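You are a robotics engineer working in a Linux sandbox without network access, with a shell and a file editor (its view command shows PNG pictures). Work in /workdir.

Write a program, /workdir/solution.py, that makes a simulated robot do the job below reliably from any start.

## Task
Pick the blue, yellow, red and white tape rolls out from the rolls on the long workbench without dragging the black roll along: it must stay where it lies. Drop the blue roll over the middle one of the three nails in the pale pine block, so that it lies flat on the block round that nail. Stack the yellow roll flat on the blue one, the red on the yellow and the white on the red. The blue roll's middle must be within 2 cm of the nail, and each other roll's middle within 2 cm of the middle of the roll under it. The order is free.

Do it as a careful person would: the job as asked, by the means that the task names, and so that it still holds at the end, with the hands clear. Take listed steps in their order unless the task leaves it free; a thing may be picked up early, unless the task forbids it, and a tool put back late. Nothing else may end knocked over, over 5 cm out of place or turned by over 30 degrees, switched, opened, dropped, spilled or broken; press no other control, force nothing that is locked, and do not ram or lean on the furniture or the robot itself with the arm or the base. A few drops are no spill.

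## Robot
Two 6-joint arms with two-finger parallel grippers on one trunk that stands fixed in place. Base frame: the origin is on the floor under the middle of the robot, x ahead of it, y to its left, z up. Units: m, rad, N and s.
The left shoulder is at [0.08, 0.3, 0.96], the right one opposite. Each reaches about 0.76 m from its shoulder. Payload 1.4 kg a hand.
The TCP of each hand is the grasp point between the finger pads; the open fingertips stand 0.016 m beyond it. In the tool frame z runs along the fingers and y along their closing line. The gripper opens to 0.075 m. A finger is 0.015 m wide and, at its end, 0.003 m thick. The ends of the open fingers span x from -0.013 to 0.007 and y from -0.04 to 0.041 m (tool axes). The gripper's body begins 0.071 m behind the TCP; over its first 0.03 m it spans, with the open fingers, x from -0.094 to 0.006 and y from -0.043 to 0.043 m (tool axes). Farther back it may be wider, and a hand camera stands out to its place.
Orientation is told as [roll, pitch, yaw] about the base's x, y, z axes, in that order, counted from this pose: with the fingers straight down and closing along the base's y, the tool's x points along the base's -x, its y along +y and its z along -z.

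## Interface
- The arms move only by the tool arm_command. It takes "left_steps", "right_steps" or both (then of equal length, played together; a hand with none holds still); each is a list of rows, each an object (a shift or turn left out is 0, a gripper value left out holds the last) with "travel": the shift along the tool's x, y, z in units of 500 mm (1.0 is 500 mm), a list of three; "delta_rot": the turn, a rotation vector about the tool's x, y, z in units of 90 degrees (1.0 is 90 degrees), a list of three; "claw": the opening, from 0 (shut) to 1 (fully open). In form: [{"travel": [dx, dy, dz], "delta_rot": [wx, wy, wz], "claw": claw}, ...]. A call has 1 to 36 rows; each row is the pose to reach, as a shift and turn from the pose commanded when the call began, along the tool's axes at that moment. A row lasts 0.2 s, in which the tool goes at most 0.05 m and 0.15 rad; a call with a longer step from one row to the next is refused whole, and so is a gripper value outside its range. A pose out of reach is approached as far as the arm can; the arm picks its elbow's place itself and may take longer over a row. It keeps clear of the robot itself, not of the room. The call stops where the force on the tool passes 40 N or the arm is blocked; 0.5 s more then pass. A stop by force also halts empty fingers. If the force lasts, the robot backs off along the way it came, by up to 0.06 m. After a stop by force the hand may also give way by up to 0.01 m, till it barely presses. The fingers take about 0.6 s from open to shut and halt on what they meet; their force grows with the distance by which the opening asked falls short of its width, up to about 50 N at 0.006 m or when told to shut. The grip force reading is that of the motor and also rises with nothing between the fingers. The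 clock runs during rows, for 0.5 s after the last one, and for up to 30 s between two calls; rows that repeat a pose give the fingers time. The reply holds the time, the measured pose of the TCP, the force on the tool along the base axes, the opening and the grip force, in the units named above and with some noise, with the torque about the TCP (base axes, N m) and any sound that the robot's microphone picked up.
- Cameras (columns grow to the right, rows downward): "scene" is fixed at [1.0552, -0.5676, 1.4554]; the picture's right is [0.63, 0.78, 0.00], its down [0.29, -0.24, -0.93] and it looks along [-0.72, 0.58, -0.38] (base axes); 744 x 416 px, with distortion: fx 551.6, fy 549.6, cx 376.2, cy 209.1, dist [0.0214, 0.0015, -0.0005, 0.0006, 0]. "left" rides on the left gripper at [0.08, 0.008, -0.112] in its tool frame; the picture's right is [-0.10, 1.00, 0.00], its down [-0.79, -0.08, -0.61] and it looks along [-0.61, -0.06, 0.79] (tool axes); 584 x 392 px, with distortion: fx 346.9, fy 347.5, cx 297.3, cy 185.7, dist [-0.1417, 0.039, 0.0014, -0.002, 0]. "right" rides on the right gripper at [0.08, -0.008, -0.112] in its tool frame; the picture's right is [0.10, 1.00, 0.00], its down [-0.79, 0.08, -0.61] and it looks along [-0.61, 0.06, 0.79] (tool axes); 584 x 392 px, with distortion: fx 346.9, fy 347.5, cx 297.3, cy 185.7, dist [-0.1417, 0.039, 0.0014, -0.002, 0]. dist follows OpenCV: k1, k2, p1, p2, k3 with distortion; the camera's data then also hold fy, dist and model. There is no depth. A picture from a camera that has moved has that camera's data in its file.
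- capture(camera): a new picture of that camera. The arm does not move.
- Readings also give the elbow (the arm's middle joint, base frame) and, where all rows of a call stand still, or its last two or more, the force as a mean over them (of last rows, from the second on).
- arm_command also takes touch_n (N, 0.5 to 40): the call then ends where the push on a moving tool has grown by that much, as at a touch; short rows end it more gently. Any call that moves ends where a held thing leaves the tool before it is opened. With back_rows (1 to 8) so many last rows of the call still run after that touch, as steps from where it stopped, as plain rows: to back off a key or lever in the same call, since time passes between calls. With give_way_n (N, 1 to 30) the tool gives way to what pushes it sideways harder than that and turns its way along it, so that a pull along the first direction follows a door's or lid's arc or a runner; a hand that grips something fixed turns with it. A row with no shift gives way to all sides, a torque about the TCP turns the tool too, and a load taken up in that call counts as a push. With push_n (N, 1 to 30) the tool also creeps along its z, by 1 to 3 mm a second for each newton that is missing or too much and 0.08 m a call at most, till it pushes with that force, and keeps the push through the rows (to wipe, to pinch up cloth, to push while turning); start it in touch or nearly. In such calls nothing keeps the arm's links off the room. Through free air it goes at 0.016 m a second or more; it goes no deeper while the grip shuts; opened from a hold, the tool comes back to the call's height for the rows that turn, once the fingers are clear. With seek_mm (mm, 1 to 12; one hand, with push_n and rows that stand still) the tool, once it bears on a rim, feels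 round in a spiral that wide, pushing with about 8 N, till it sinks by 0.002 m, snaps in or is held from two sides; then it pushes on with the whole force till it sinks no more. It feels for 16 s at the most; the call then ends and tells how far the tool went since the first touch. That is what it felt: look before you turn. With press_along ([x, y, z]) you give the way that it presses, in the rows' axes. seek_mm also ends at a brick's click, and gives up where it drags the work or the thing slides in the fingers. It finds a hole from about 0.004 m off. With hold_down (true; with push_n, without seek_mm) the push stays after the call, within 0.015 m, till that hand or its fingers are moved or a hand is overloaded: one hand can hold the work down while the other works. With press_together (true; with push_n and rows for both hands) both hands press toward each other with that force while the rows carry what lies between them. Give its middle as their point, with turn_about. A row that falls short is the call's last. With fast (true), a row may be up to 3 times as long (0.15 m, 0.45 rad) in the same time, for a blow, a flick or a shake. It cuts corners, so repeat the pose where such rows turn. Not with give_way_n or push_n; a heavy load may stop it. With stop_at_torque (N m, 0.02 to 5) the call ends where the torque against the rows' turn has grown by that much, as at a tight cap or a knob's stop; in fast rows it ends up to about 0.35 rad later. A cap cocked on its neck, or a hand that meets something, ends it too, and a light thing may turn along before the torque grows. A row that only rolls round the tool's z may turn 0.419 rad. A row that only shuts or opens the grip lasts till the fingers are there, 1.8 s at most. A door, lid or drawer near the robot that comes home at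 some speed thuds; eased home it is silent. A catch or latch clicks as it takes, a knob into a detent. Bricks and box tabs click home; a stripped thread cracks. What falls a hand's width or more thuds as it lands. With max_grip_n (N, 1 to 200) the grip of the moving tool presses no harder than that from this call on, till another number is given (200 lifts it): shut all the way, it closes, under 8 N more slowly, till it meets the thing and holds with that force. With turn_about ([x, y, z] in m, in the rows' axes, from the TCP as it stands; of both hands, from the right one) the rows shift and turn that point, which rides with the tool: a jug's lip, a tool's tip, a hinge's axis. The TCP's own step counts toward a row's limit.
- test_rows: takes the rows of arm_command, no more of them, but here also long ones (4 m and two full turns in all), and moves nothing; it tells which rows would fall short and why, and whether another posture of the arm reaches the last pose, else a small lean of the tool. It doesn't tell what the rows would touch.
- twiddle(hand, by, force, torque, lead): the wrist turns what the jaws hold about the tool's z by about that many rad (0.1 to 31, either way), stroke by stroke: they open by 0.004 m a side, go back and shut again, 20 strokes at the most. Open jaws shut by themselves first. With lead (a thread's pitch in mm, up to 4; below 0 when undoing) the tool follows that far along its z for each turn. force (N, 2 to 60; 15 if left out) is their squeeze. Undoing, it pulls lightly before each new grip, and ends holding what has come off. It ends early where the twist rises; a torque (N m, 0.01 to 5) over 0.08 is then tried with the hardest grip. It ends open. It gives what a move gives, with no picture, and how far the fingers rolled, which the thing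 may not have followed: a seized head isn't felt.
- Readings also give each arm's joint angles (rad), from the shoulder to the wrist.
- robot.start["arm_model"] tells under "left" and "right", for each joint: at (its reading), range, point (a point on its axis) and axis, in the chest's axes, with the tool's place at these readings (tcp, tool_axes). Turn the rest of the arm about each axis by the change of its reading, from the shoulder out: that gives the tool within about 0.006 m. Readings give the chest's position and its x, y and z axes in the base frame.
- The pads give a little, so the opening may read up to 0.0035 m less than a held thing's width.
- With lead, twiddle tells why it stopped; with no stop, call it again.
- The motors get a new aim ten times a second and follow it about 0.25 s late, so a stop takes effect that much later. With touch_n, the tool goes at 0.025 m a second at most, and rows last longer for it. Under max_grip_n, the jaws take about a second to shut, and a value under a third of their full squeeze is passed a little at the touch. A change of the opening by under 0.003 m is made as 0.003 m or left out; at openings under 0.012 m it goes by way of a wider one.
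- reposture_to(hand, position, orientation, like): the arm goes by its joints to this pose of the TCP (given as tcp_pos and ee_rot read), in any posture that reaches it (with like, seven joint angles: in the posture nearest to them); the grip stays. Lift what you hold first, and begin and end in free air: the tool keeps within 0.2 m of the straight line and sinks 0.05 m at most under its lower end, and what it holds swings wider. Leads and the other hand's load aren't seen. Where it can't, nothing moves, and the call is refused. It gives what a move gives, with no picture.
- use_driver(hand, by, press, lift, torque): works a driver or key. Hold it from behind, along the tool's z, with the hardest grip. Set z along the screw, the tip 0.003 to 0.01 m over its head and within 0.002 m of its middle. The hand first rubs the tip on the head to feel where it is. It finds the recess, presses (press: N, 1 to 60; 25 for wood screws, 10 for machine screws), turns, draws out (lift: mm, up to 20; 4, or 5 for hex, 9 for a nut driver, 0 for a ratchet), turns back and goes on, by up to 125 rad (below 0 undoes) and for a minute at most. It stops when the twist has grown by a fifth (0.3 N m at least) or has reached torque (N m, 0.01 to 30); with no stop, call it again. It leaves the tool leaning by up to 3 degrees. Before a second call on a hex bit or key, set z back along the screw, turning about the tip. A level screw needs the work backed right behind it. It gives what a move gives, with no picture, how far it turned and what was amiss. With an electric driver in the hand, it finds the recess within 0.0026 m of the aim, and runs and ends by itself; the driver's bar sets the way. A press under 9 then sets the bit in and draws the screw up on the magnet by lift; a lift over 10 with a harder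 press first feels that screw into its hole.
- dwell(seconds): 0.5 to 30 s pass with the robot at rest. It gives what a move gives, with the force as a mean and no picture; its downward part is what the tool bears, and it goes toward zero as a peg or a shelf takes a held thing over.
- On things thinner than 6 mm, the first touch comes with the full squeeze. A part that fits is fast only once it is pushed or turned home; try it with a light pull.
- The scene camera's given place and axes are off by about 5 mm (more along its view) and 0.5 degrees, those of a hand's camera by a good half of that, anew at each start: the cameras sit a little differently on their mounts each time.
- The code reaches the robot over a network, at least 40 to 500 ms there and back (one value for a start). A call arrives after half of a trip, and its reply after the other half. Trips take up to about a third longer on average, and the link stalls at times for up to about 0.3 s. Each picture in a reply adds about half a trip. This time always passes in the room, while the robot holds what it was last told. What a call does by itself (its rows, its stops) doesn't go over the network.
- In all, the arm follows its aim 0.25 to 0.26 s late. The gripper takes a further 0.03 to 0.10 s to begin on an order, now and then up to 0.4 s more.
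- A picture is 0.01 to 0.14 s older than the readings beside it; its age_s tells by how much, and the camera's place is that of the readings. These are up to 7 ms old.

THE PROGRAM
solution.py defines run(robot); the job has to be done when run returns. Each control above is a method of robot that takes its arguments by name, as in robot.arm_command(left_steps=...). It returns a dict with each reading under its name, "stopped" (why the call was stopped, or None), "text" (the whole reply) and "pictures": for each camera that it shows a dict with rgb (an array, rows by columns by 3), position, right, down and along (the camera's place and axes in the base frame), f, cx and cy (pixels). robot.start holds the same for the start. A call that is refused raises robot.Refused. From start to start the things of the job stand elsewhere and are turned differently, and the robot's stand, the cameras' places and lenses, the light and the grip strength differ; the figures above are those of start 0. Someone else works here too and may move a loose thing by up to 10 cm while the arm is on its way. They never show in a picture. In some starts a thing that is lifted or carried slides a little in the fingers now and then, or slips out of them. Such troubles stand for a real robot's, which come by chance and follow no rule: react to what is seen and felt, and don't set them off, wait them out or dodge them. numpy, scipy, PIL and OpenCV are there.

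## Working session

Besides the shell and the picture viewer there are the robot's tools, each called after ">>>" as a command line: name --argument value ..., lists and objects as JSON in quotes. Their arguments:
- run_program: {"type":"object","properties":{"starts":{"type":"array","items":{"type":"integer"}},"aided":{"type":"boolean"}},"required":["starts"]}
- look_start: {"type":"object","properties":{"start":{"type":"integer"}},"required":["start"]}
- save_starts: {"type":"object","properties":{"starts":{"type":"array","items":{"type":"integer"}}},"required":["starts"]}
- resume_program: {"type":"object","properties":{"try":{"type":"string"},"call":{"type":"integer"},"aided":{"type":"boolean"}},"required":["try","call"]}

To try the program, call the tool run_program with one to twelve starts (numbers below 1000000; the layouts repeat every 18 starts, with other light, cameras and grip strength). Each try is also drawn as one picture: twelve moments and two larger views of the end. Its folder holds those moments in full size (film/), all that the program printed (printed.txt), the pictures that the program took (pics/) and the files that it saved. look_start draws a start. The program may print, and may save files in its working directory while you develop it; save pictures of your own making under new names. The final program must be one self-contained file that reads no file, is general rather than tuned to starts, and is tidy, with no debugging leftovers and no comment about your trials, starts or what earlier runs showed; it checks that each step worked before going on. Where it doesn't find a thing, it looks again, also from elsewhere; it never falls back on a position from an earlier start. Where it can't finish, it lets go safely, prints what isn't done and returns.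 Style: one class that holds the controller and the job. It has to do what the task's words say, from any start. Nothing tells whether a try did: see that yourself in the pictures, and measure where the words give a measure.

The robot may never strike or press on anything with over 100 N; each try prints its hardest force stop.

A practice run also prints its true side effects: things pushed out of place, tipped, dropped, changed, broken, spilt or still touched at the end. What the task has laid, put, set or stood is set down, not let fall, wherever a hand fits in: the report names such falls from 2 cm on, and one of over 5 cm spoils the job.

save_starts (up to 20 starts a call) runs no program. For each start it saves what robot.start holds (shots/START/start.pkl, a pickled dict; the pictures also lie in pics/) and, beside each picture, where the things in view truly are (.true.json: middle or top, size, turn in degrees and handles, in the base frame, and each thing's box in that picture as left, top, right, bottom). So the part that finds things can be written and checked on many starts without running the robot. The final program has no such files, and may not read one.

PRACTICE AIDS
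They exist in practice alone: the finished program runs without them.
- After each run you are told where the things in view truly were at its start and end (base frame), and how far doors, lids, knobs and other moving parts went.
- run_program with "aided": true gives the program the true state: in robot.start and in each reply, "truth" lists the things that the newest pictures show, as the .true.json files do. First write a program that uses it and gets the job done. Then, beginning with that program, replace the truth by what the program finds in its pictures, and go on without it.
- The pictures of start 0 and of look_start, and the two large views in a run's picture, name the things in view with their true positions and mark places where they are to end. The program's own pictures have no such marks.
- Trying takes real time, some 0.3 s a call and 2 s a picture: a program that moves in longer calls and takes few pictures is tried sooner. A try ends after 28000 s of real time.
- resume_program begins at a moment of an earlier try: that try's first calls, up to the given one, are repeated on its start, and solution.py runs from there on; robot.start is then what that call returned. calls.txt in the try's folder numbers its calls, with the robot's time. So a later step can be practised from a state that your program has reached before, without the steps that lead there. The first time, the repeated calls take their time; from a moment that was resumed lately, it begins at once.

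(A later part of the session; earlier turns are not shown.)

```bash
cd /workdir && sed -n 1,420p solution.py
```

```text
"""Stack the blue, yellow, red and white tape rolls round the middle nail of the pine block.

Sight: every picture is matched against models of the rolls, the block and its nails.  One
Kalman filter holds their places together with the pose error of each camera, so a hand is
steered by where it truly is rather than by where its motors read it.

Motion: the work lies near the end of the arms' reach, so a hand must lean, and it has to keep
that lean from pick to place for the roll to stay flat.  A planner picks the hand, the lean and
the headings that keep clear of everything; where none serves both ends, the roll is set down
on a free spot of the bench and gripped anew.
"""
from contextlib import suppress
from types import SimpleNamespace

import cv2
import numpy as np
from scipy.sparse import coo_matrix
from scipy.sparse.csgraph import dijkstra
from scipy.spatial.transform import Rotation

# The things of the job (m).
ORDER = ("blue", "yellow", "red", "white")
RADIUS = {"blue": 0.0329, "yellow": 0.0314, "red": 0.0302, "white": 0.0282, "black": 0.0324}
BORE = {"blue": 0.0199, "yellow": 0.0186, "red": 0.0182, "white": 0.0166, "black": 0.0192}
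THINGS = ("block", *RADIUS)
ROLL_H = 0.019
BEVEL = 0.001
BLOCK = np.array([0.22, 0.08, 0.06])
NAIL_PITCH = 0.07
NAIL_H = 0.025
BLOCK_RANGE = 0.1 + np.hypot(*BLOCK[:2]) / 2
BENCH_Z = 0.93
BENCH_THICK = 0.04

# The tint of the bench's wood, and how far that may stray before it counts as a camera's colour cast.
WOOD_TINT = np.array([0.2, -0.44, 5.2])
WOOD_SPREAD = np.array([0.05, 0.05, np.inf])

# The robot (m, rad).  WRIST leads from the crossing of the last two joints to the TCP, in tool axes.
HANDS = ("left", "right")
UP = np.array([0.0, 0.0, 1.0])
TOOL_DOWN = np.diag([-1.0, 1.0, -1.0])
FULL_OPEN = 0.075
SHOULDER_OUT, UPPER_ARM, FOREARM, WRIST_LINK = 0.02, 0.264, 0.2523, 0.0743
FOREARM_CRANK, WRIST_RANGE = 0.24, 1.53
WRIST = np.array([0.045, 0, 0.1657])
CAMERA_RADIUS = 0.012
USUAL_SAG, USUAL_TRAIL = 0.009, np.array([0.018, 0.018, 0.027])
FRICTION_PLAY = np.array([0.015, 0.009, 0.024])
SIGHT_LINE = np.array([-0.39, 0, 0.92])

# The grip: fingertips this far above the roll's foot, its middle this far ahead of the TCP.
TIP_GAP = 0.006
GRIP_AHEAD = 0.005
GRIP_TOLERANCE = np.array([0.004, 0.002, 0.0025])
STAND_OFF = 0.09
LIFT = 0.02
RELAY_COST = 0.08
LEANS = np.radians(np.arange(30, 83, 2.5))
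SWERVES = np.radians(np.arange(-50, 51, 5))
TIPS = np.radians(np.arange(-9, 10, 3))

# Outline of a finger as its camera sees it: tool x, distance outside the pad, tool z.
FINGER_OUTLINE = np.array([
    [-26.9, 0.4, -12], [-21.4, 0.4, -3], [-14.6, 0.4, 6], [-7.6, 0.4, 13.5], [-5.3, 0.4, 15.8],
    [5.8, 0.4, 16], [5.8, 3.0, 16], [5.8, 3.5, 13.5], [5.8, 5.6, 2], [5.8, 6.8, -6],
    [5.8, 9.6, -16], [5.8, 14.9, -28]]) / 1000
FINGER_ROOT = np.array([[6.4, 23, -50], [6.4, 25, -66], [-55, 25, -66], [-55, 0.4, -58]]) / 1000

# Filter state.  Camera: turn (own axes), shift.  Block: middle, yaw.  Roll: middle, tilt.
SLOT = {"left": slice(0, 6), "right": slice(6, 12), "scene": slice(12, 18), "block": slice(18, 22)}
SLOT.update({name: slice(22 + 5 * i, 27 + 5 * i) for i, name in enumerate(RADIUS)})
STATE_SIZE = 47

# How a hand camera's pose error wanders between pictures: anyway, over a long way, and per radian of swing.
DRIFT = np.array([[4, 4, 18], [4, 8, 2], [2, 3, 10], [0.6, 2, 1], [0.6, 2, 2], [0.6, 1.5, 1]]) / 1000

Setback = RuntimeError      # A step went wrong; the job goes on after a fresh look.
Impasse = LookupError       # There is no way on.


# ---------------------------------------------------------------------------------- geometry

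def turn(vector):
    vector = np.asarray(vector, float)
    return Rotation.from_rotvec(vector.reshape(-1, 3)).as_matrix().reshape(vector.shape + (3,))


def turn_vector(matrix):
    return Rotation.from_matrix(matrix).as_rotvec()


def unit(v):
    return v / np.maximum(np.linalg.norm(v, axis=-1, keepdims=True), 1e-12)


def ramp(value, zero, one):
    return np.clip((value - zero) / (one - zero), 0, 1)


def grid(*axes):
    return np.stack(np.meshgrid(*axes, indexing="ij"), -1).reshape(-1, len(axes))


def span(half, step):
    return np.arange(-int(half / step + 0.5), int(half / step + 0.5) + 1) * step


def along(points, pitch):
    """Evenly spaced samples of a polyline, with the direction at each."""
    samples, directions = [], []
    for a, b in zip(points[:-1], points[1:]):
        count = max(1, round(np.linalg.norm(b - a) / pitch))
        samples.append(a + np.outer((np.arange(count) + 0.5) / count, b - a))
        directions.append(np.tile(unit(b - a), (count, 1)))
    return np.vstack(samples), np.vstack(directions)


def roll_axis(roll):
    return turn([roll[3], roll[4], 0]) @ UP


def tilt_of(axis):
    return (unit(np.cross(UP, axis)) * np.arccos(np.clip(axis[2], -1, 1)))[:2]


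def resting_height(name, axis):
    """The height of a roll's middle where it touches the bench with its axis so."""
    return BENCH_Z + abs(axis[2]) * ROLL_H / 2 + np.hypot(axis[0], axis[1]) * RADIUS[name]


def nail_feet(block):
    way = np.array([np.cos(block[3]), np.sin(block[3]), 0])
    return block[:3] + UP * BLOCK[2] / 2 + np.outer([-1, 0, 1], way) * NAIL_PITCH


def slab_crossing(start, step, half):
    step = np.where(np.abs(step) < 1e-9, 1e-9, step)
    a, b = (-half - start) / step, (half - start) / step
    return np.minimum(a, b), np.maximum(a, b)


def behind(points, eye, name, thing):
    """Which of the points the named thing hides from the eye."""
    if name == "bench":
        share = (points[..., 0] - thing[0] - thing[1] * points[..., 1]) / np.maximum(points[..., 0] - eye[0], 1e-6)
        return (share > 0) & (share < 1) & (points[..., 2] + share * (eye[2] - points[..., 2]) < BENCH_Z - 0.001)
    if name == "block":
        axes = turn(UP * thing[3])
        near, far = slab_crossing((points - thing[:3]) @ axes, (eye - points) @ axes, BLOCK / 2 - 0.001)
        near, far = near.max(-1), far.min(-1)
    else:
        axes = turn([thing[3], thing[4], 0])
        start, step = (points - thing[:3]) @ axes, (eye - points) @ axes
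        near, far = slab_crossing(start[..., 2], step[..., 2], ROLL_H / 2 - 0.001)
        a = (step[..., :2] ** 2).sum(-1) + 1e-12
        b = (start[..., :2] * step[..., :2]).sum(-1)
        root = np.sqrt(np.maximum(b * b - a * ((start[..., :2] ** 2).sum(-1) - (RADIUS[name] + 0.001) ** 2), 0))
        near, far = np.maximum(near, (-b - root) / a), np.minimum(far, (-b + root) / a)
    return np.maximum(near, 0) < np.minimum(far, 1)


# ---------------------------------------------------------------------------------- pictures

def make_view(picture):
    u, _, vt = np.linalg.svd(np.c_[picture["right"], picture["down"], picture["along"]])
    rgb = cv2.GaussianBlur(np.asarray(picture["rgb"], np.float32), (0, 0), 0.7)
    lab = cv2.cvtColor(rgb / 255, cv2.COLOR_RGB2Lab)
    place = np.array(picture["position"], float)
    return SimpleNamespace(
        rgb=rgb, lab=lab, pale=0.5 * lab[..., 0] + lab[..., 2], size=np.array(rgb.shape[1::-1]),
        f=np.array([picture["f"], picture.get("fy", picture["f"])]), c=np.array([picture["cx"], picture["cy"]]),
        k=np.array(picture.get("dist", np.zeros(5))), read_axes=u @ vt, read_eye=place, axes=u @ vt, eye=place,
        hand=np.zeros(rgb.shape[:2], np.uint8), colours=None)


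def project(view, points):
    q = (points - view.eye) @ view.axes
    depth = np.maximum(q[..., 2], 1e-3)
    x, y, k = q[..., 0] / depth, q[..., 1] / depth, view.k
    r = np.minimum(x * x + y * y, 3)
    gain = 1 + r * (k[0] + r * (k[1] + r * k[4]))
    return np.stack([x * gain + 2 * k[2] * x * y + k[3] * (r + 2 * x * x),
                     y * gain + 2 * k[3] * x * y + k[2] * (r + 2 * y * y)], -1) * view.f + view.c


def sample(image, pixels):
    """Interpolated values of an image; zero outside it."""
    flat = np.clip(pixels, -9, 9999).reshape(-1, 2).astype(np.float32)
    rows = np.pad(flat, ((0, 512 - len(flat) % 512), (0, 0))).reshape(-1, 512, 2)
    values = cv2.remap(image, rows, None, cv2.INTER_LINEAR)
    return values.reshape(-1, *image.shape[2:])[:len(flat)].reshape(pixels.shape[:-1] + image.shape[2:])


def in_sight(view, pixels, border=2):
    return ((pixels > border) & (pixels < view.size - 1 - border)).all(-1) & (sample(view.hand, pixels) == 0)


def image_normals(view, points, directions):
    pixels = project(view, points)
    tangents = unit(project(view, points + 1e-4 * directions) - pixels)
    return pixels, tangents[..., ::-1] * [1, -1]


def profiles(image, pixels, normals, offsets):
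    """Image values across an edge at each of its samples, averaged a little along it."""
    line = pixels[:, None] + normals[:, None] * offsets[..., None]
    side = normals[:, None, ::-1] * [1, -1]
    return (sample(image, line - side) + sample(image, line) + sample(image, line + side)) / 3


def tints(view):
    """Each pixel's redness, blueness and lightness, on a log scale."""
    log = np.log(view.rgb + 12)
    return np.stack([log[..., 0] - log[..., 1], log[..., 2] - log[..., 1], log[..., 1]], -1)


def bench_tint(view):
    """The tint of the bench's wood in this view, and how many samples that rests on."""
    pixels = project(view, grid(np.arange(0.5, 0.85, 0.01), np.arange(-0.4, 0.5, 0.01), [BENCH_Z]))
    pixels = pixels[in_sight(view, pixels)]
    values, peaks = sample(tints(view), pixels), sample(view.rgb, pixels).max(-1)
    wooden = (np.abs(values - WOOD_TINT) < [0.4, 0.35, 1.5]).all(1)
    if not wooden.any():
        return WOOD_TINT, 0
    unclipped = wooden & (peaks <= max(250, np.percentile(peaks[wooden], 20)))
    return np.median(values[unclipped], 0), wooden.sum()


def colour_maps(view, wood):
    """How much each pixel looks like each roll, like wood or like glare, judged against the bench's own tint."""
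    cast = wood - np.clip(wood, WOOD_TINT - WOOD_SPREAD, WOOD_TINT + WOOD_SPREAD)
    (red, blue, light), (wood_red, wood_blue, wood_light) = np.moveaxis(tints(view) - cast, -1, 0), wood - cast
    cool, wood_cool = blue - red, wood_blue - wood_red
    maps = {"blue": ramp(cool, 0.08, 0.35) * ramp(blue, 0.05, 0.18),
            "red": ramp(red - wood_red, 0.25, 0.5) * ramp(blue + red, -0.1, 0.2),
            "yellow": ramp(wood_blue - blue - 1.5 * np.maximum(red - wood_red, 0), 0.08, 0.26)}
    plain = 1 - np.maximum.reduce(list(maps.values()))
    maps["white"] = plain * ramp(cool / wood_cool, 0.78, 0.5) * ramp(light - wood_light, -0.6, -0.3)
    maps["black"] = plain * ramp(light - wood_light, -0.5, -0.8) * ramp(cool / wood_cool, 1.2, 0.9)
    maps["glare"] = ramp(view.rgb[..., :2].min(-1), 240, 252)
    maps["wood"] = plain * ramp(cool / wood_cool, 0.45, 0.65) * ramp(red / wood_red, 0.2, 0.5)
    return {name: (m * (view.hand == 0)).astype(np.float32) for name, m in maps.items()}


# ---------------------------------------------------------------------------------- searching

def roll_scores(view, name, middles, axis, things):
    """How well a roll of this colour would explain the picture at each of the middles."""
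    own = view.colours[name]
    cover = np.maximum.reduce([view.colours[other] for other in RADIUS if other != name] + [view.hand > 0])
    inside = np.where(own > 0.5, 2 * own - 1, (2 * own - 1) * (1 - cover)).astype(np.float32)
    outer, bore, half, gap = RADIUS[name], BORE[name], ROLL_H / 2, 0.003

    to_eye = view.eye - middles
    height = to_eye @ axis
    front = unit(to_eye - np.outer(height, axis))
    frame = np.stack([front, np.cross(axis, front), np.outer(np.where(height < 0, -1, 1), axis)], 1)

    def circle(radius, degrees, levels):
        a = np.radians(degrees)
        return np.vstack([np.c_[radius * np.cos(a), radius * np.sin(a), np.full(len(a), z)] for z in levels])

    def placed(local):
        return middles[:, None] + local @ frame

    arc, whole = np.arange(-70, 71, 20), np.arange(0, 360, 22.5)
    surface = placed(np.r_[circle(outer, np.arange(-75, 76, 15), [-0.6 * half, 0, 0.6 * half]),
                           circle((outer + bore) / 2, whole, [half])])
    far_rim = np.where((np.abs(height) > half + gap)[:, None, None],
                       placed(circle(outer + gap, arc + 180, [half + gap])), placed(circle(outer, arc, [half + gap])))
    around = np.concatenate([far_rim, placed(circle(outer + gap, arc, [-half - gap])),
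                             placed(circle(outer + 1.3 * gap, [-88, -80, 80, 88], [-0.5 * half, 0.5 * half]))], 1)
    hole = placed(circle(0.5 * bore, whole[::2], [half]))
    votes = sample(inside, project(view, surface))
    for solid in {"bench", "block"} & set(things):
        votes[behind(surface, view.eye, solid, things[solid])] = 0
    steep = ramp((np.abs(height) - half) / np.linalg.norm(to_eye, axis=1), 0.12, 0.3)
    return (votes.mean(1) - 1.5 * sample(own, project(view, around)).mean(1)
            - 0.5 * steep * sample(own, project(view, hole)).mean(1))


def search_roll(view, name, middles, axis, things, count=1):
    """The best few of the middles for this roll, apart in the picture: each as a refined pose with its score."""
    pixels = project(view, middles)
    half = view.f[0] * RADIUS[name] / np.linalg.norm(middles - view.eye, axis=1) * 0.8
    table = cv2.integral(view.colours[name])
    (u0, v0), (u1, v1) = (np.clip(pixels + s * half[:, None] * [1, 0.6], 0, view.size).astype(int).T for s in (-1, 1))
    filled = (table[v1, u1] - table[v0, u1] - table[v1, u0] + table[v0, u0]) / (2.4 * half ** 2)
    likely = np.flatnonzero(filled > 0.1)
    likely = likely[::1 + len(likely) // 25000]
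    likely = likely[np.argsort(-roll_scores(view, name, middles[likely], axis, things))]
    found = []
    while len(likely) and len(found) < count:
        best = middles[likely[0]]
        for step in (0.003, 0.001):
            near = best + grid(*[span(2 * step, step)] * 3)
            scores = roll_scores(view, name, near, axis, things)
            best = near[scores > scores.max() - 0.015].mean(0)
        found.append((np.r_[best, tilt_of(axis)], scores.max()))
        likely = likely[np.linalg.norm(pixels[likely] - pixels[likely[0]], axis=1) > half[likely[0]]]
    return found


def search_tilted_roll(view, name, middles, axes, things):
    """Like search_roll, for the one best pose among these middles and axes."""
    scores = np.array([roll_scores(view, name, middles, axis, things)
                       - (middles[:, 2] < resting_height(name, axis) - 0.007) for axis in axes])
    found = [pair for i in scores.max(1).argsort()[-4:]
             for pair in search_roll(view, name, middles[[scores[i].argmax()]], axes[i], things)]
    return sorted(found, key=lambda pair: pair[1])[-1:]


def nail_scores(view, feet):
    """How much the picture shows a thin dull pin standing on each of the feet."""
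    points = feet[..., None, :] + np.outer(np.linspace(0.2, 0.85, 5), UP) * NAIL_H
    pixels, normals = image_normals(view, points, UP)
    width = 1.6 + view.f[0] * 0.002 / np.linalg.norm(points - view.eye, axis=-1)
    middle, a, b = (sample(view.pale, pixels + s * normals * width[..., None]) for s in (0, -1, 1))
    dip = (np.minimum(a, b) - middle) / (0.15 * np.maximum(np.minimum(a, b), 30))
    return (np.clip(dip, -0.3, 1) * in_sight(view, pixels, 6)).mean(-1)


def block_edges(block, eye):
    """Samples of the block's edges that face the eye, with their directions."""
    axes = turn(UP * block[3])
    facing = (eye - block[:3]) @ axes
    parts = [np.zeros((2, 0, 3))]
    for i, j, k in ((0, 1, 2), (1, 0, 2), (2, 0, 1)):
        for a, b in grid([-1, 1], [-1, 1]):
            if a * facing[j] > BLOCK[j] / 2 or b * facing[k] > BLOCK[k] / 2:
                middle = block[:3] + axes[:, j] * a * BLOCK[j] / 2 + axes[:, k] * b * BLOCK[k] / 2
                parts.append(along(middle + np.outer([-1, 1], axes[:, i]) * (BLOCK[i] / 2 - 0.003), 0.006))
    return np.vstack([p for p, _ in parts]), np.vstack([d for _, d in parts])


def edge_scores(view, points, directions):
    """How much the picture shows an edge through each point in its direction."""
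    pixels, normals = image_normals(view, points, directions)
    steps = []
    for way in (normals, normals[..., ::-1] * [1, -1]):
        change = sample(view.lab, pixels + 2 * way) - sample(view.lab, pixels - 2 * way)
        steps.append(np.linalg.norm(change, axis=-1))
    return np.clip((steps[0] - steps[1]) / 6, -1, 1) * in_sight(view, pixels, 4)


def block_score(view, block):
    edges = edge_scores(view, *block_edges(block, view.eye))
    return nail_scores(view, nail_feet(block)).mean() + edges.sum() / max(len(edges), 1)


def search_block(view, guess, spread):
    """The block's best pose within the spread of the guess, and its score."""
    step = 0.002
    rim = int(NAIL_PITCH / step) + 1
    xs, ys, zs, yaws = (g + span(s, d) for g, s, d in zip(guess, spread, (step, step, 0.007, 0.035)))
    wide = [np.arange(-rim, len(a) + rim) * step + a[0] for a in (xs, ys)]
    shifts = np.round(NAIL_PITCH / step * np.c_[np.cos(yaws), np.sin(yaws)]).astype(int)
    chosen = [guess]
    for z in zs:
        nails = nail_scores(view, grid(*wide, [z + BLOCK[2] / 2])).reshape(len(wide[0]), -1).astype(np.float32)
        nails += cv2.dilate(nails, np.ones((2, 2), np.uint8))
        sums = np.array([sum(nails[rim + s * i:rim + s * i + len(xs), rim + s * j:rim + s * j + len(ys)]
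                             for s in (-1, 0, 1)) for i, j in shifts])
        for _ in range(min(40, 6 + sums.size // 4000)):
            k, i, j = np.unravel_index(sums.argmax(), sums.shape)
            chosen.append(np.array([xs[i], ys[j], z, yaws[k]]))
            sums[max(k - 2, 0):k + 3, max(i - 3, 0):i + 4, max(j - 3, 0):j + 4] = -9
    chosen.sort(key=lambda block: -block_score(view, block))
    return max((polish_block(view, block) for block in chosen[:3]), key=lambda found: found[1])


def polish_block(view, block):
    """Climbs from a rough pose of the block to the nearest best one."""
    ray = unit(block[:3] - view.eye)
    moves = np.r_[np.diag([1, 1, 1, 10]), [np.r_[ray * 1.5, 0]], [np.r_[unit(ray * [1, 1, 0]) * 1.5, 0]]]
    start, score = block, block_score(view, block)
    for step in (0.004, 0.002, 0.002, 0.001, 0.001):
        for move in np.r_[moves, -moves]:
            trial = block + step * move
            trial_score = block_score(view, trial) if abs(trial[2] - start[2]) < 0.008 else -1
            if trial_score > score:
                block, score = trial, trial_score
    return block, score


def search_bench_edge(view):
    """The bench's front edge as x at y = 0 and its slope, and the score of that line."""
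    lines = grid(np.arange(0.38, 0.66, 0.002), span(0.12, 0.01))
    ys = np.arange(-0.45, 0.45, 0.01)
    top = np.stack(np.broadcast_arrays(lines[:, :1] + lines[:, 1:] * ys, ys, BENCH_Z), -1)
    upper, lower = (project(view, top - UP * (BENCH_THICK + d)) for d in (-0.005, 0.005))
    seen = in_sight(view, upper) & in_sight(view, lower)
    ends = (sample(view.colours["wood"], upper) - sample(view.colours["wood"], lower)) * seen
    crease = edge_scores(view, top, np.array([0.0, 1.0, 0.0]))
    scores = (ends + 0.4 * crease).sum(1) / np.maximum(seen.sum(1), 25)
    return lines[scores.argmax()], scores.max()


# ---------------------------------------------------------------------------------- contour fitting

def roll_contour(name, roll, eye):
    """Samples of the roll's outline and bore as the eye sees them: points, directions, outward ways."""
    axis = roll_axis(roll)
    height = (eye - roll[:3]) @ axis
    axis, height = axis * np.sign(height + 1e-9), abs(height)
    flat = eye - roll[:3] - axis * height
    front = unit(flat)
    side = np.cross(axis, front)
    edge = np.arccos(min(RADIUS[name] / np.linalg.norm(flat), 0.9))
    near, far = np.linspace(-edge, edge, 27)[1:-1], np.linspace(edge, 2 * np.pi - edge, 27)[1:-1]
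    half = ROLL_H / 2 - BEVEL
    parts = []

    def rim(angles, radius, level, lean, bevel):
        radial = np.outer(np.cos(angles), front) + np.outer(np.sin(angles), side)
        points, directions = roll[:3] + radius * radial + level * axis, np.cross(axis, radial)
        outward = unit(np.cross(directions, points - eye))
        outward *= np.sign((outward * (radial * lean[0] + axis * lean[1])).sum(1))[:, None]
        parts.append((points + bevel * outward, directions, outward))
```

```bash
cd /workdir && sed -n 420,800p solution.py
```

```text
        parts.append((points + bevel * outward, directions, outward))

    rim(near, RADIUS[name] - BEVEL, -half, (1, -1), BEVEL)
    rim(far if height > half else near, RADIUS[name] - BEVEL, half, (1, 1), BEVEL)
    if height - half > 0.12 * np.linalg.norm(flat):
        rim(np.arange(24) * np.pi / 12, BORE[name], ROLL_H / 2, (-1, 0), 0)
    for angle in (-edge, edge):
        radial = np.cos(angle) * front + np.sin(angle) * side
        points = roll[:3] + RADIUS[name] * radial + np.outer(np.linspace(-0.85, 0.85, 12) * half, axis)
        parts.append((points, np.tile(axis, (12, 1)), np.tile(radial, (12, 1))))
    return [np.vstack(column) for column in zip(*parts)]


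def outline(name, thing, eye):
    return (block_edges(thing, eye) if name == "block" else roll_contour(name, thing, eye))[0]


def best_offsets(strength, offsets, reach):
    """Where each profile peaks, favouring the expected place, and how far that peak is trusted."""
    index = (strength * np.exp(-0.5 * (offsets / reach) ** 2)).argmax(1)
    peak = np.take_along_axis(strength, index[:, None], 1)[:, 0]
    return offsets[index], np.clip(peak, 0, 1) * (np.abs(offsets[index]) < reach - 0.1)


def hidden(points, eye, name, things):
    return np.logical_or.reduce([behind(points, eye, other, things[other]) for other in things if other != name])


def contour_profiles(view, name, things, offsets, zoom):
    """The visible samples of a thing: points, image normals, weights, and their edge strength at each offset.

    The offsets count in pixels that are zoom times as large as the picture's.
    """
    thing = things[name]
    if name == "block":
        points, directions = block_edges(thing, view.eye)
        pins = (nail_feet(thing)[:, None] + np.outer(np.linspace(0.12, 0.8, 12), UP) * NAIL_H).reshape(-1, 3)
        is_pin = np.arange(len(points) + len(pins)) >= len(points)
        points, directions = np.r_[points, pins], np.r_[directions, np.tile(UP, (len(pins), 1))]
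        pixels, normals = image_normals(view, points, directions)
    else:
        points, directions, outward = roll_contour(name, thing, view.eye)
        pixels, normals = image_normals(view, points, directions)
        normals *= np.sign(((project(view, points + 1e-4 * outward) - pixels) * normals).sum(1))[:, None]
    margin = normals * (min(offsets[-1], 9) * zoom + 1)
    seen = in_sight(view, pixels + margin) & in_sight(view, pixels - margin) & ~hidden(points, view.eye, name, things)
    points, pixels, normals = points[seen], pixels[seen], normals[seen]

    def across(image, shift):
        return profiles(image, pixels, normals, offsets * zoom + shift)

    step = np.linalg.norm(across(view.lab, 0.75 * zoom) - across(view.lab, -0.75 * zoom), axis=-1) / 8
    if name == "block":
        is_pin = is_pin[seen]
        width = 1.2 + view.f[0] * 0.0015 / np.linalg.norm(points - view.eye, axis=1, keepdims=True)
        core = sum(across(view.pale, s * width) for s in (-0.3, 0, 0.3)) / 3
        a, b = (across(view.pale, s * (width + 0.5)) for s in (-1, 1))
        step[is_pin] = np.maximum((a + b) / 2 - core - 0.3 * np.abs(a - b), 0)[is_pin] / 6
        return points, normals, np.where(is_pin, 1.5, 0.6), step
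    own = view.colours[name]
    inner = np.maximum(own, view.colours["glare"]) if name == "yellow" else own
    contrast = across(inner, -2.5 * zoom) - across(own, 2.5 * zoom)
    trust = 0.35 if name in ("white", "black") else 0.15
    return points, normals, np.ones(len(points)), step * np.clip(contrast + trust, 0.7 * trust, 0.8) / 0.8


def match_contour(view, name, things, reach, zoom):
    """The visible samples of a thing: points, image normals, the offsets at which the picture shows them, weights."""
    offsets = span(reach, 0.25)
    points, normals, weights, strength = contour_profiles(view, name, things, offsets, zoom)
    found, trust = best_offsets(strength, offsets, reach)
    return points, normals, found, weights * trust


def pixel_gradient(view, points, normals):
    """How far each point's image moves along its normal when the point moves along x, y and z."""
    moved = project(view, points[:, None] + 1e-5 * np.eye(3)) - project(view, points)[:, None]
    return (moved * normals[:, None]).sum(-1) / 1e-5


def camera_jacobian(view, points, gradient):
    return np.c_[-np.cross(points - view.eye, gradient) @ view.axes, -gradient]


def state_jacobian(view, camera, name, thing, points, gradient):
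    """The gradient of each point's measure with respect to the whole filter state."""
    jacobian = np.zeros((len(points), STATE_SIZE))
    jacobian[:, SLOT[camera]] = camera_jacobian(view, points, gradient)
    if name == "block":
        spins = UP[None]
    else:
        tilt = np.r_[thing[3:], 0]
        spins = turn_vector(turn(tilt + 1e-5 * np.eye(3)[:2]) @ turn(-tilt)) / 1e-5
    jacobian[:, SLOT[name]] = np.c_[gradient, np.cross(points - thing[:3], gradient) @ spins.T]
    return jacobian


def finger_points(points, opening, side):
    return (points + [0, opening / 2, 0]) * [1, side, 1]


def fit_mount(views, given):
    """The camera's true pose on its hand, from the outline of the open fingers in these views."""
    parts = [along(finger_points(FINGER_OUTLINE, FULL_OPEN, side)[::side], 0.002) for side in (-1, 1)]
    points, directions = np.vstack([p for p, _ in parts]), np.vstack([d for _, d in parts])
    view = SimpleNamespace(**{**vars(views[0]), "eye": given[0], "axes": given[1]})
    pixels, normals = image_normals(view, points, directions)
    tips = project(view, np.array([[0, -0.04, 0], [0, 0.04, 0]]))
    if (normals * (pixels - tips[(points[:, 1] > 0).astype(int)])).sum() < 0:
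        directions = -directions
    pale = np.mean([v.pale for v in views], 0)
    prior = np.diag(1 / np.array([0.005] * 3 + [0.003] * 3) ** 2)
    error = np.zeros(6)
    for reach in (18, 14, 10, 7, 5, 3, 2, 2):
        pixels, normals = image_normals(view, points, directions)
        offsets = span(reach, 0.25)
        rise = profiles(pale, pixels, normals, offsets + 0.75) - profiles(pale, pixels, normals, offsets - 0.75)
        found, weights = best_offsets(rise / 10, offsets, reach)
        weights /= 1 + (found / (0.3 * reach)) ** 2
        jacobian = camera_jacobian(view, points, pixel_gradient(view, points, normals))
        weighted = jacobian.T * weights
        error += np.linalg.solve(prior + weighted @ jacobian, weighted @ found - prior @ error)
        view.eye, view.axes = given[0] + error[3:], given[1] @ turn(error[:3])
    return (view.eye, view.axes), weights.mean()


def hand_mask(view, mount, opening, margin):
    """The pixels that the camera's own gripper covers."""
    local = SimpleNamespace(**{**vars(view), "eye": mount[0], "axes": mount[1]})
    shapes = [finger_points(np.r_[FINGER_OUTLINE, FINGER_ROOT], opening, side) for side in (-1, 1)]
    shapes.append(np.array([[0.006, -0.064, -0.062], [0.006, 0.064, -0.062], [0, 0.064, -0.1], [0, -0.064, -0.1]]))
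    mask = np.zeros_like(view.hand)
    for shape in shapes:
        cv2.fillPoly(mask, [np.round(project(local, along(np.r_[shape, shape[:1]], 0.003)[0])).astype(np.int32)], 1)
    return cv2.dilate(mask, cv2.getStructuringElement(cv2.MORPH_ELLIPSE, (2 * margin + 1,) * 2))


# ---------------------------------------------------------------------------------- reach and clearance

def lean_axes(heading, lean):
    """Tool axes for fingers that point along the heading and lean this far from straight down."""
    return turn(np.multiply.outer(heading, UP)) @ turn(np.multiply.outer(lean, [0, -1, 0])) @ TOOL_DOWN


def reach_slack(base, places, axes):
    """How much farther (m) the arm that stands at base could stretch at these poses of its tool."""
    wrist = places - axes @ WRIST - base
    pitch = np.arctan2((axes[..., 2] * unit(wrist * [1, 1, 0])).sum(-1), axes[..., 2, 2]) % (2 * np.pi)
    out = np.linalg.norm(wrist[..., :2], axis=-1) - SHOULDER_OUT - WRIST_LINK * np.sin(pitch)
    rise = wrist[..., 2] - WRIST_LINK * np.cos(pitch)
    length = np.hypot(out, rise)
    bend = np.arccos(np.clip((FOREARM ** 2 + length ** 2 - UPPER_ARM ** 2) / (2 * FOREARM * length), -1, 1))
    wrist_bend = pitch - np.arctan2(out, rise) - bend - FOREARM_CRANK
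    return np.minimum(UPPER_ARM + FOREARM - length, 0.2 * (WRIST_RANGE - np.abs(wrist_bend)))


def hand_shape():
    """The open hand as balls: tool x, y, z, radius, and the room wanted round each when gripping."""
    finger = []
    for z in (0.016, 0.008, 0, -0.008, -0.017, -0.027, -0.038, -0.05, -0.062):
        thick = np.interp(z, [-0.06, -0.028, -0.006, 0.016], [0.026, 0.016, 0.007, 0.003])
        back = np.interp(z, [-0.058, -0.012, 0.006, 0.016], [-0.055, -0.027, -0.015, -0.005])
        finger += [[x, FULL_OPEN / 2 + thick, z, 0] for x in np.linspace(0.006, back, 2 + int((0.006 - back) / 0.018))]
        finger += [[0.006, FULL_OPEN / 2, z, 0]] * (z > -0.02)
    body = np.r_[grid([-0.004], span(0.05, 0.0167), [-0.076, -0.095, -0.115, -0.14], [0.01]),
                 grid([-0.04, -0.08], span(0.03, 0.03), [-0.085], [0.015])]
    camera = np.r_[grid([0.02, 0.04, 0.06], [0], [-0.112], [CAMERA_RADIUS]),
                   grid([0.08], [-0.008, 0.008], [-0.112], [CAMERA_RADIUS])]
    balls = np.r_[finger, np.array(finger) * [1, -1, 1, 1], body, camera]
    return np.c_[balls, np.interp(balls[:, 2], [-0.11, 0.008], [0.013, 0.004])]


HAND_SHAPE = hand_shape()


def roll_shape(name, offset, axis):
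    """A roll that is held at this offset and axis, as balls like those of the hand."""
    across = unit(np.cross(axis, [0, 1, 0]))
    angles = np.arange(12) * np.pi / 6
    ring = np.outer(np.cos(angles), across) + np.outer(np.sin(angles), np.cross(axis, across))
    middles = offset + np.r_[ring * (RADIUS[name] - 0.007), ring[::4] * 0.01]
    return np.c_[middles, np.full((len(middles), 2), [ROLL_H / 2, 0.004])]


def outside(*gaps):
    """Distance to a solid from the distances beyond each pair of its faces; below 0 inside it."""
    return np.sqrt(sum(np.maximum(gap, 0) ** 2 for gap in gaps)) + np.minimum(np.maximum.reduce(gaps), 0)


def distance_to(points, name, thing):
    if name == "bench":
        return outside(thing[0] + thing[1] * points[..., 1] - points[..., 0], points[..., 2] - BENCH_Z)
    if name == "zone":
        top = BENCH_Z + BLOCK[2] + len(ORDER) * ROLL_H
        return outside(np.linalg.norm(points[..., :2] - thing[:2], axis=-1) - BLOCK_RANGE, points[..., 2] - top)
    if name == "block":
        x, y, z = np.moveaxis((points - thing[:3]) @ turn(UP * thing[3]), -1, 0)
        x, y = np.abs(x), np.abs(y)
        nails = outside(np.hypot(np.minimum(x, np.abs(x - NAIL_PITCH)), y) - 0.004, z - BLOCK[2] / 2 - NAIL_H)
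        return np.minimum(outside(x - BLOCK[0] / 2, y - BLOCK[1] / 2, z - BLOCK[2] / 2), nails)
    x, y, z = np.moveaxis((points - thing[:3]) @ turn([thing[3], thing[4], 0]), -1, 0)
    return outside(np.hypot(x, y) - RADIUS[name] - 0.002, np.abs(z) - ROLL_H / 2) - (0 if name in ORDER else 0.003)


def clearances(shape, places, axes, obstacles):
    """The free room round each ball of the shape at each pose of the tool."""
    points = places[..., None, :] + shape[:, :3] @ np.swapaxes(axes, -1, -2)
    return np.minimum.reduce([distance_to(points, *item) for item in obstacles.items()]) - shape[:, 3]


def grip_poses(roll, headings, leans):
    """Tool poses that take the roll across its middle, with the fingertips just above its foot."""
    tilt = turn([roll[3], roll[4], 0])
    height = TIP_GAP - ROLL_H / 2 + 0.016 * np.cos(leans) + 0.006 * np.sin(leans)
    offsets = np.stack([-GRIP_AHEAD * np.cos(headings), -GRIP_AHEAD * np.sin(headings), height], -1)
    return roll[:3] + offsets @ tilt.T, tilt @ lean_axes(headings, leans)


def risk(ease):
    """What it costs to work with this ease (1: with room to spare, 0: just)."""
    return (1 - ease) ** 2 + 4 * np.maximum(0.4 - ease, 0)


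def cheapest_way(places, costs):
    """Indices of the cheapest chain of neighbours through a lattice, from [0, 0, 0] to [-1, 0, 0]."""
    index = np.arange(costs.size).reshape(costs.shape)
    padded = np.pad(index, 1, constant_values=-1)
    pairs = np.vstack([np.c_[index.ravel(), np.roll(padded, step, (0, 1, 2))[1:-1, 1:-1, 1:-1].ravel()]
                       for step in grid(*[[-1, 0, 1]] * 3) if step.any()])
    a, b = pairs[pairs[:, 1] >= 0].T
    places, costs = places.reshape(-1, 3), costs.ravel()
    weights = (np.linalg.norm(places[a] - places[b], axis=1) + 0.002) * (costs[a] + costs[b])
    before = dijkstra(coo_matrix((weights, (a, b)), (costs.size,) * 2), indices=0, return_predecessors=True)[1]
    way = [index[-1, 0, 0]]
    while way[-1]:
        way.append(before[way[-1]])
    return way[::-1]

# ---------------------------------------------------------------------------------- the robot and its job

class TapeStacker:
    def __init__(self, robot):
        self.robot = robot
        self.reading = robot.start
        self.base, self.aim, self.given_mount, self.mount, self.mount_views = {}, {}, {}, {}, {}
        self.state, self.cov = np.zeros(STATE_SIZE), np.eye(STATE_SIZE)
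        for hand in HANDS:
            joints = robot.start["arm_model"][hand]["point"]
            self.base[hand] = np.r_[joints[0][:2], joints[1][2]] + robot.start["chest position"]
            place, axes = self.aim[hand] = self.read_pose(hand)
            view = make_view(robot.start["pictures"][hand])
            self.given_mount[hand] = self.mount[hand] = (axes.T @ (view.eye - place), axes.T @ view.axes)
            self.mount_views[hand] = []
            self.loosen(hand, [0.04] * 3 + [0.007] * 3)
        self.loosen("scene", [0.009] * 3 + [0.008] * 3)
        self.known, self.doubted, self.unproven = set(), set(), set()
        self.last_view, self.wood = {}, {}
        self.edge, self.edge_lines = np.array([0.42, 0.0]), []
        self.held = self.active = self.view = None
        self.attempts, self.alarms, self.block_moves, self.studied = [], 0, 0, False

    def read_pose(self, hand):
        axes = Rotation.from_euler("xyz", self.reading[hand + "_ee_rot"]).as_matrix() @ TOOL_DOWN
        return np.array(self.reading[hand + "_tcp_pos"], float), axes

    # ------------------------------------------------------------------------------ the filter

    def thing(self, name):
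        return self.state[SLOT[name]].copy()

    def things(self, *without):
        """The bench and all that is known to be on it."""
        return {"bench": self.edge} | {name: self.thing(name) for name in THINGS if name in self.known - set(without)}

    def loosen(self, name, sigmas):
        """Forgets what the filter has learnt about one camera or thing."""
        self.cov[SLOT[name], :] = self.cov[:, SLOT[name]] = 0
        self.cov[SLOT[name], SLOT[name]] = np.diag(np.square(sigmas))

    def drift(self, name, sigmas):
        self.cov[SLOT[name], SLOT[name]] += np.diag(np.square(sigmas))

    def put(self, name, pose, tilt=0.004):
        """Enters a thing afresh at about this pose."""
        if name == "block":
            self.state[SLOT[name]] = [pose[0], pose[1], BENCH_Z + BLOCK[2] / 2, pose[3]]
            self.loosen(name, [0.03, 0.03, 0.0005, 0.1])
        else:
            self.state[SLOT[name]] = np.r_[pose, 0, 0][:5]
            self.loosen(name, [0.03] * 3 + [tilt] * 2)
        self.known.add(name)

    def keep_above_bench(self, name):
        """Corrects the filter where it has a roll sunk into the bench."""
        roll, z = self.thing(name), SLOT[name].start + 2
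        depth = resting_height(name, roll_axis(roll)) - roll[2]
        if depth > 0.001:
            gain = self.cov[z] / (self.cov[z, z] + 0.001 ** 2)
            self.state += gain * depth
            self.cov -= np.outer(gain, self.cov[z])

    def aim_view(self, view, camera):
        error = self.thing(camera)
        view.axes, view.eye = view.read_axes @ turn(error[:3]), view.read_eye + error[3:]

    def middle_jacobian(self, view, camera, name):
        """How the place where a thing's middle seems to be depends on the state."""
        thing = self.thing(name)
        return state_jacobian(view, camera, name, thing, np.tile(thing[:3], (3, 1)), np.eye(3))

    def fit(self, view, camera, name, middle):
        """One filter update from the contour of a thing seen about here; returns how well it fits."""
        prior, information = self.state.copy(), np.linalg.inv(self.cov)
        ray = middle - view.eye
        distance = np.linalg.norm(ray)
        noise = (0.0015 + 0.004 * distance) ** 2 * np.eye(3) + 0.04 ** 2 * np.outer(ray, ray)
        jacobian = self.middle_jacobian(view, camera, name)
        spread = jacobian @ self.cov @ jacobian.T + noise
        self.state += self.cov @ jacobian.T @ np.linalg.solve(spread, middle - prior[SLOT[name]][:3])
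        zoom = np.clip(0.15 / distance, 1, 2.5)
        for reach in (9, 7, 5, 4, 3, 2.5, 2, 2):
            self.aim_view(view, camera)
            things = self.things()
            points, normals, found, weights = match_contour(view, name, things, reach, zoom)
            weights = weights / (1 + (found / max(0.35 * reach, 0.8)) ** 2)
            gradient = pixel_gradient(view, points, normals) / zoom
            jacobian = state_jacobian(view, camera, name, things[name], points, gradient)
            weighted = jacobian.T * weights / 4
            matrix = information + weighted @ jacobian
            self.state += np.linalg.solve(matrix, information @ (prior - self.state) + weighted @ found)
        self.cov = np.linalg.inv(matrix)
        if name in RADIUS and not self.holds(name):
            self.keep_above_bench(name)
        self.aim_view(view, camera)
        return weights.sum() / max(len(weights), 20)

    # ------------------------------------------------------------------------------ seeing

    def take_view(self, camera):
        view = make_view(self.robot.capture(camera=camera)["pictures"][camera])
        if camera in HANDS:
            opening = self.reading[camera + "_opening"]
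            if opening > FULL_OPEN - 0.001 and len(self.mount_views[camera]) < 3:
                mount, quality = fit_mount(self.mount_views[camera] + [view], self.given_mount[camera])
                if quality > 0.55:
                    self.mount[camera] = mount
                    self.mount_views[camera].append(view)
            view.hand = hand_mask(view, self.mount[camera], opening, 2 if self.mount_views[camera] else 12)
            last_eye, last_axes = self.last_view.get(camera, (view.eye, view.axes))
            way = min(np.linalg.norm(view.eye - last_eye) / 0.12, 1.0)
            swing = min(np.linalg.norm(turn_vector(view.axes @ last_axes.T)), 1.2)
            self.drift(camera, DRIFT @ [1, way, swing])
            self.last_view[camera] = view.eye, view.axes
        self.aim_view(view, camera)
        tint, count = bench_tint(view)
        if camera not in self.wood or (count > 400 and view.eye[2] > BENCH_Z + 0.08):
            self.wood[camera] = tint
        view.colours = colour_maps(view, self.wood[camera])
        return view

    def visible_share(self, view, name):
        """The share of a known thing's outline that this view should show."""
        if name not in self.known:
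            return 0.0
        points = outline(name, self.thing(name), view.eye)
        shown = in_sight(view, project(view, points)) & ~hidden(points, view.eye, name, self.things())
        return shown.sum() / max(len(points), 1)

    def telling(self, view, name, wide):
        """Whether the view shows enough of a thing that is found afresh to tell it from clutter.

        After a wide search that takes a roll which is clear of the fingers and isn't seen edge on.
        """
        thing, share = self.thing(name), self.visible_share(view, name)
        if name == "block":
            return share > 0.6 and block_score(view, thing) > 1
        framed = in_sight(view, project(view, outline(name, thing, view.eye))).mean()
        steep = abs(unit(view.eye - thing[:3]) @ roll_axis(thing))
        return share > 0.35 and (not wide or (framed > 0.75 and steep > 0.18))

    def align(self, view, camera, names):
```

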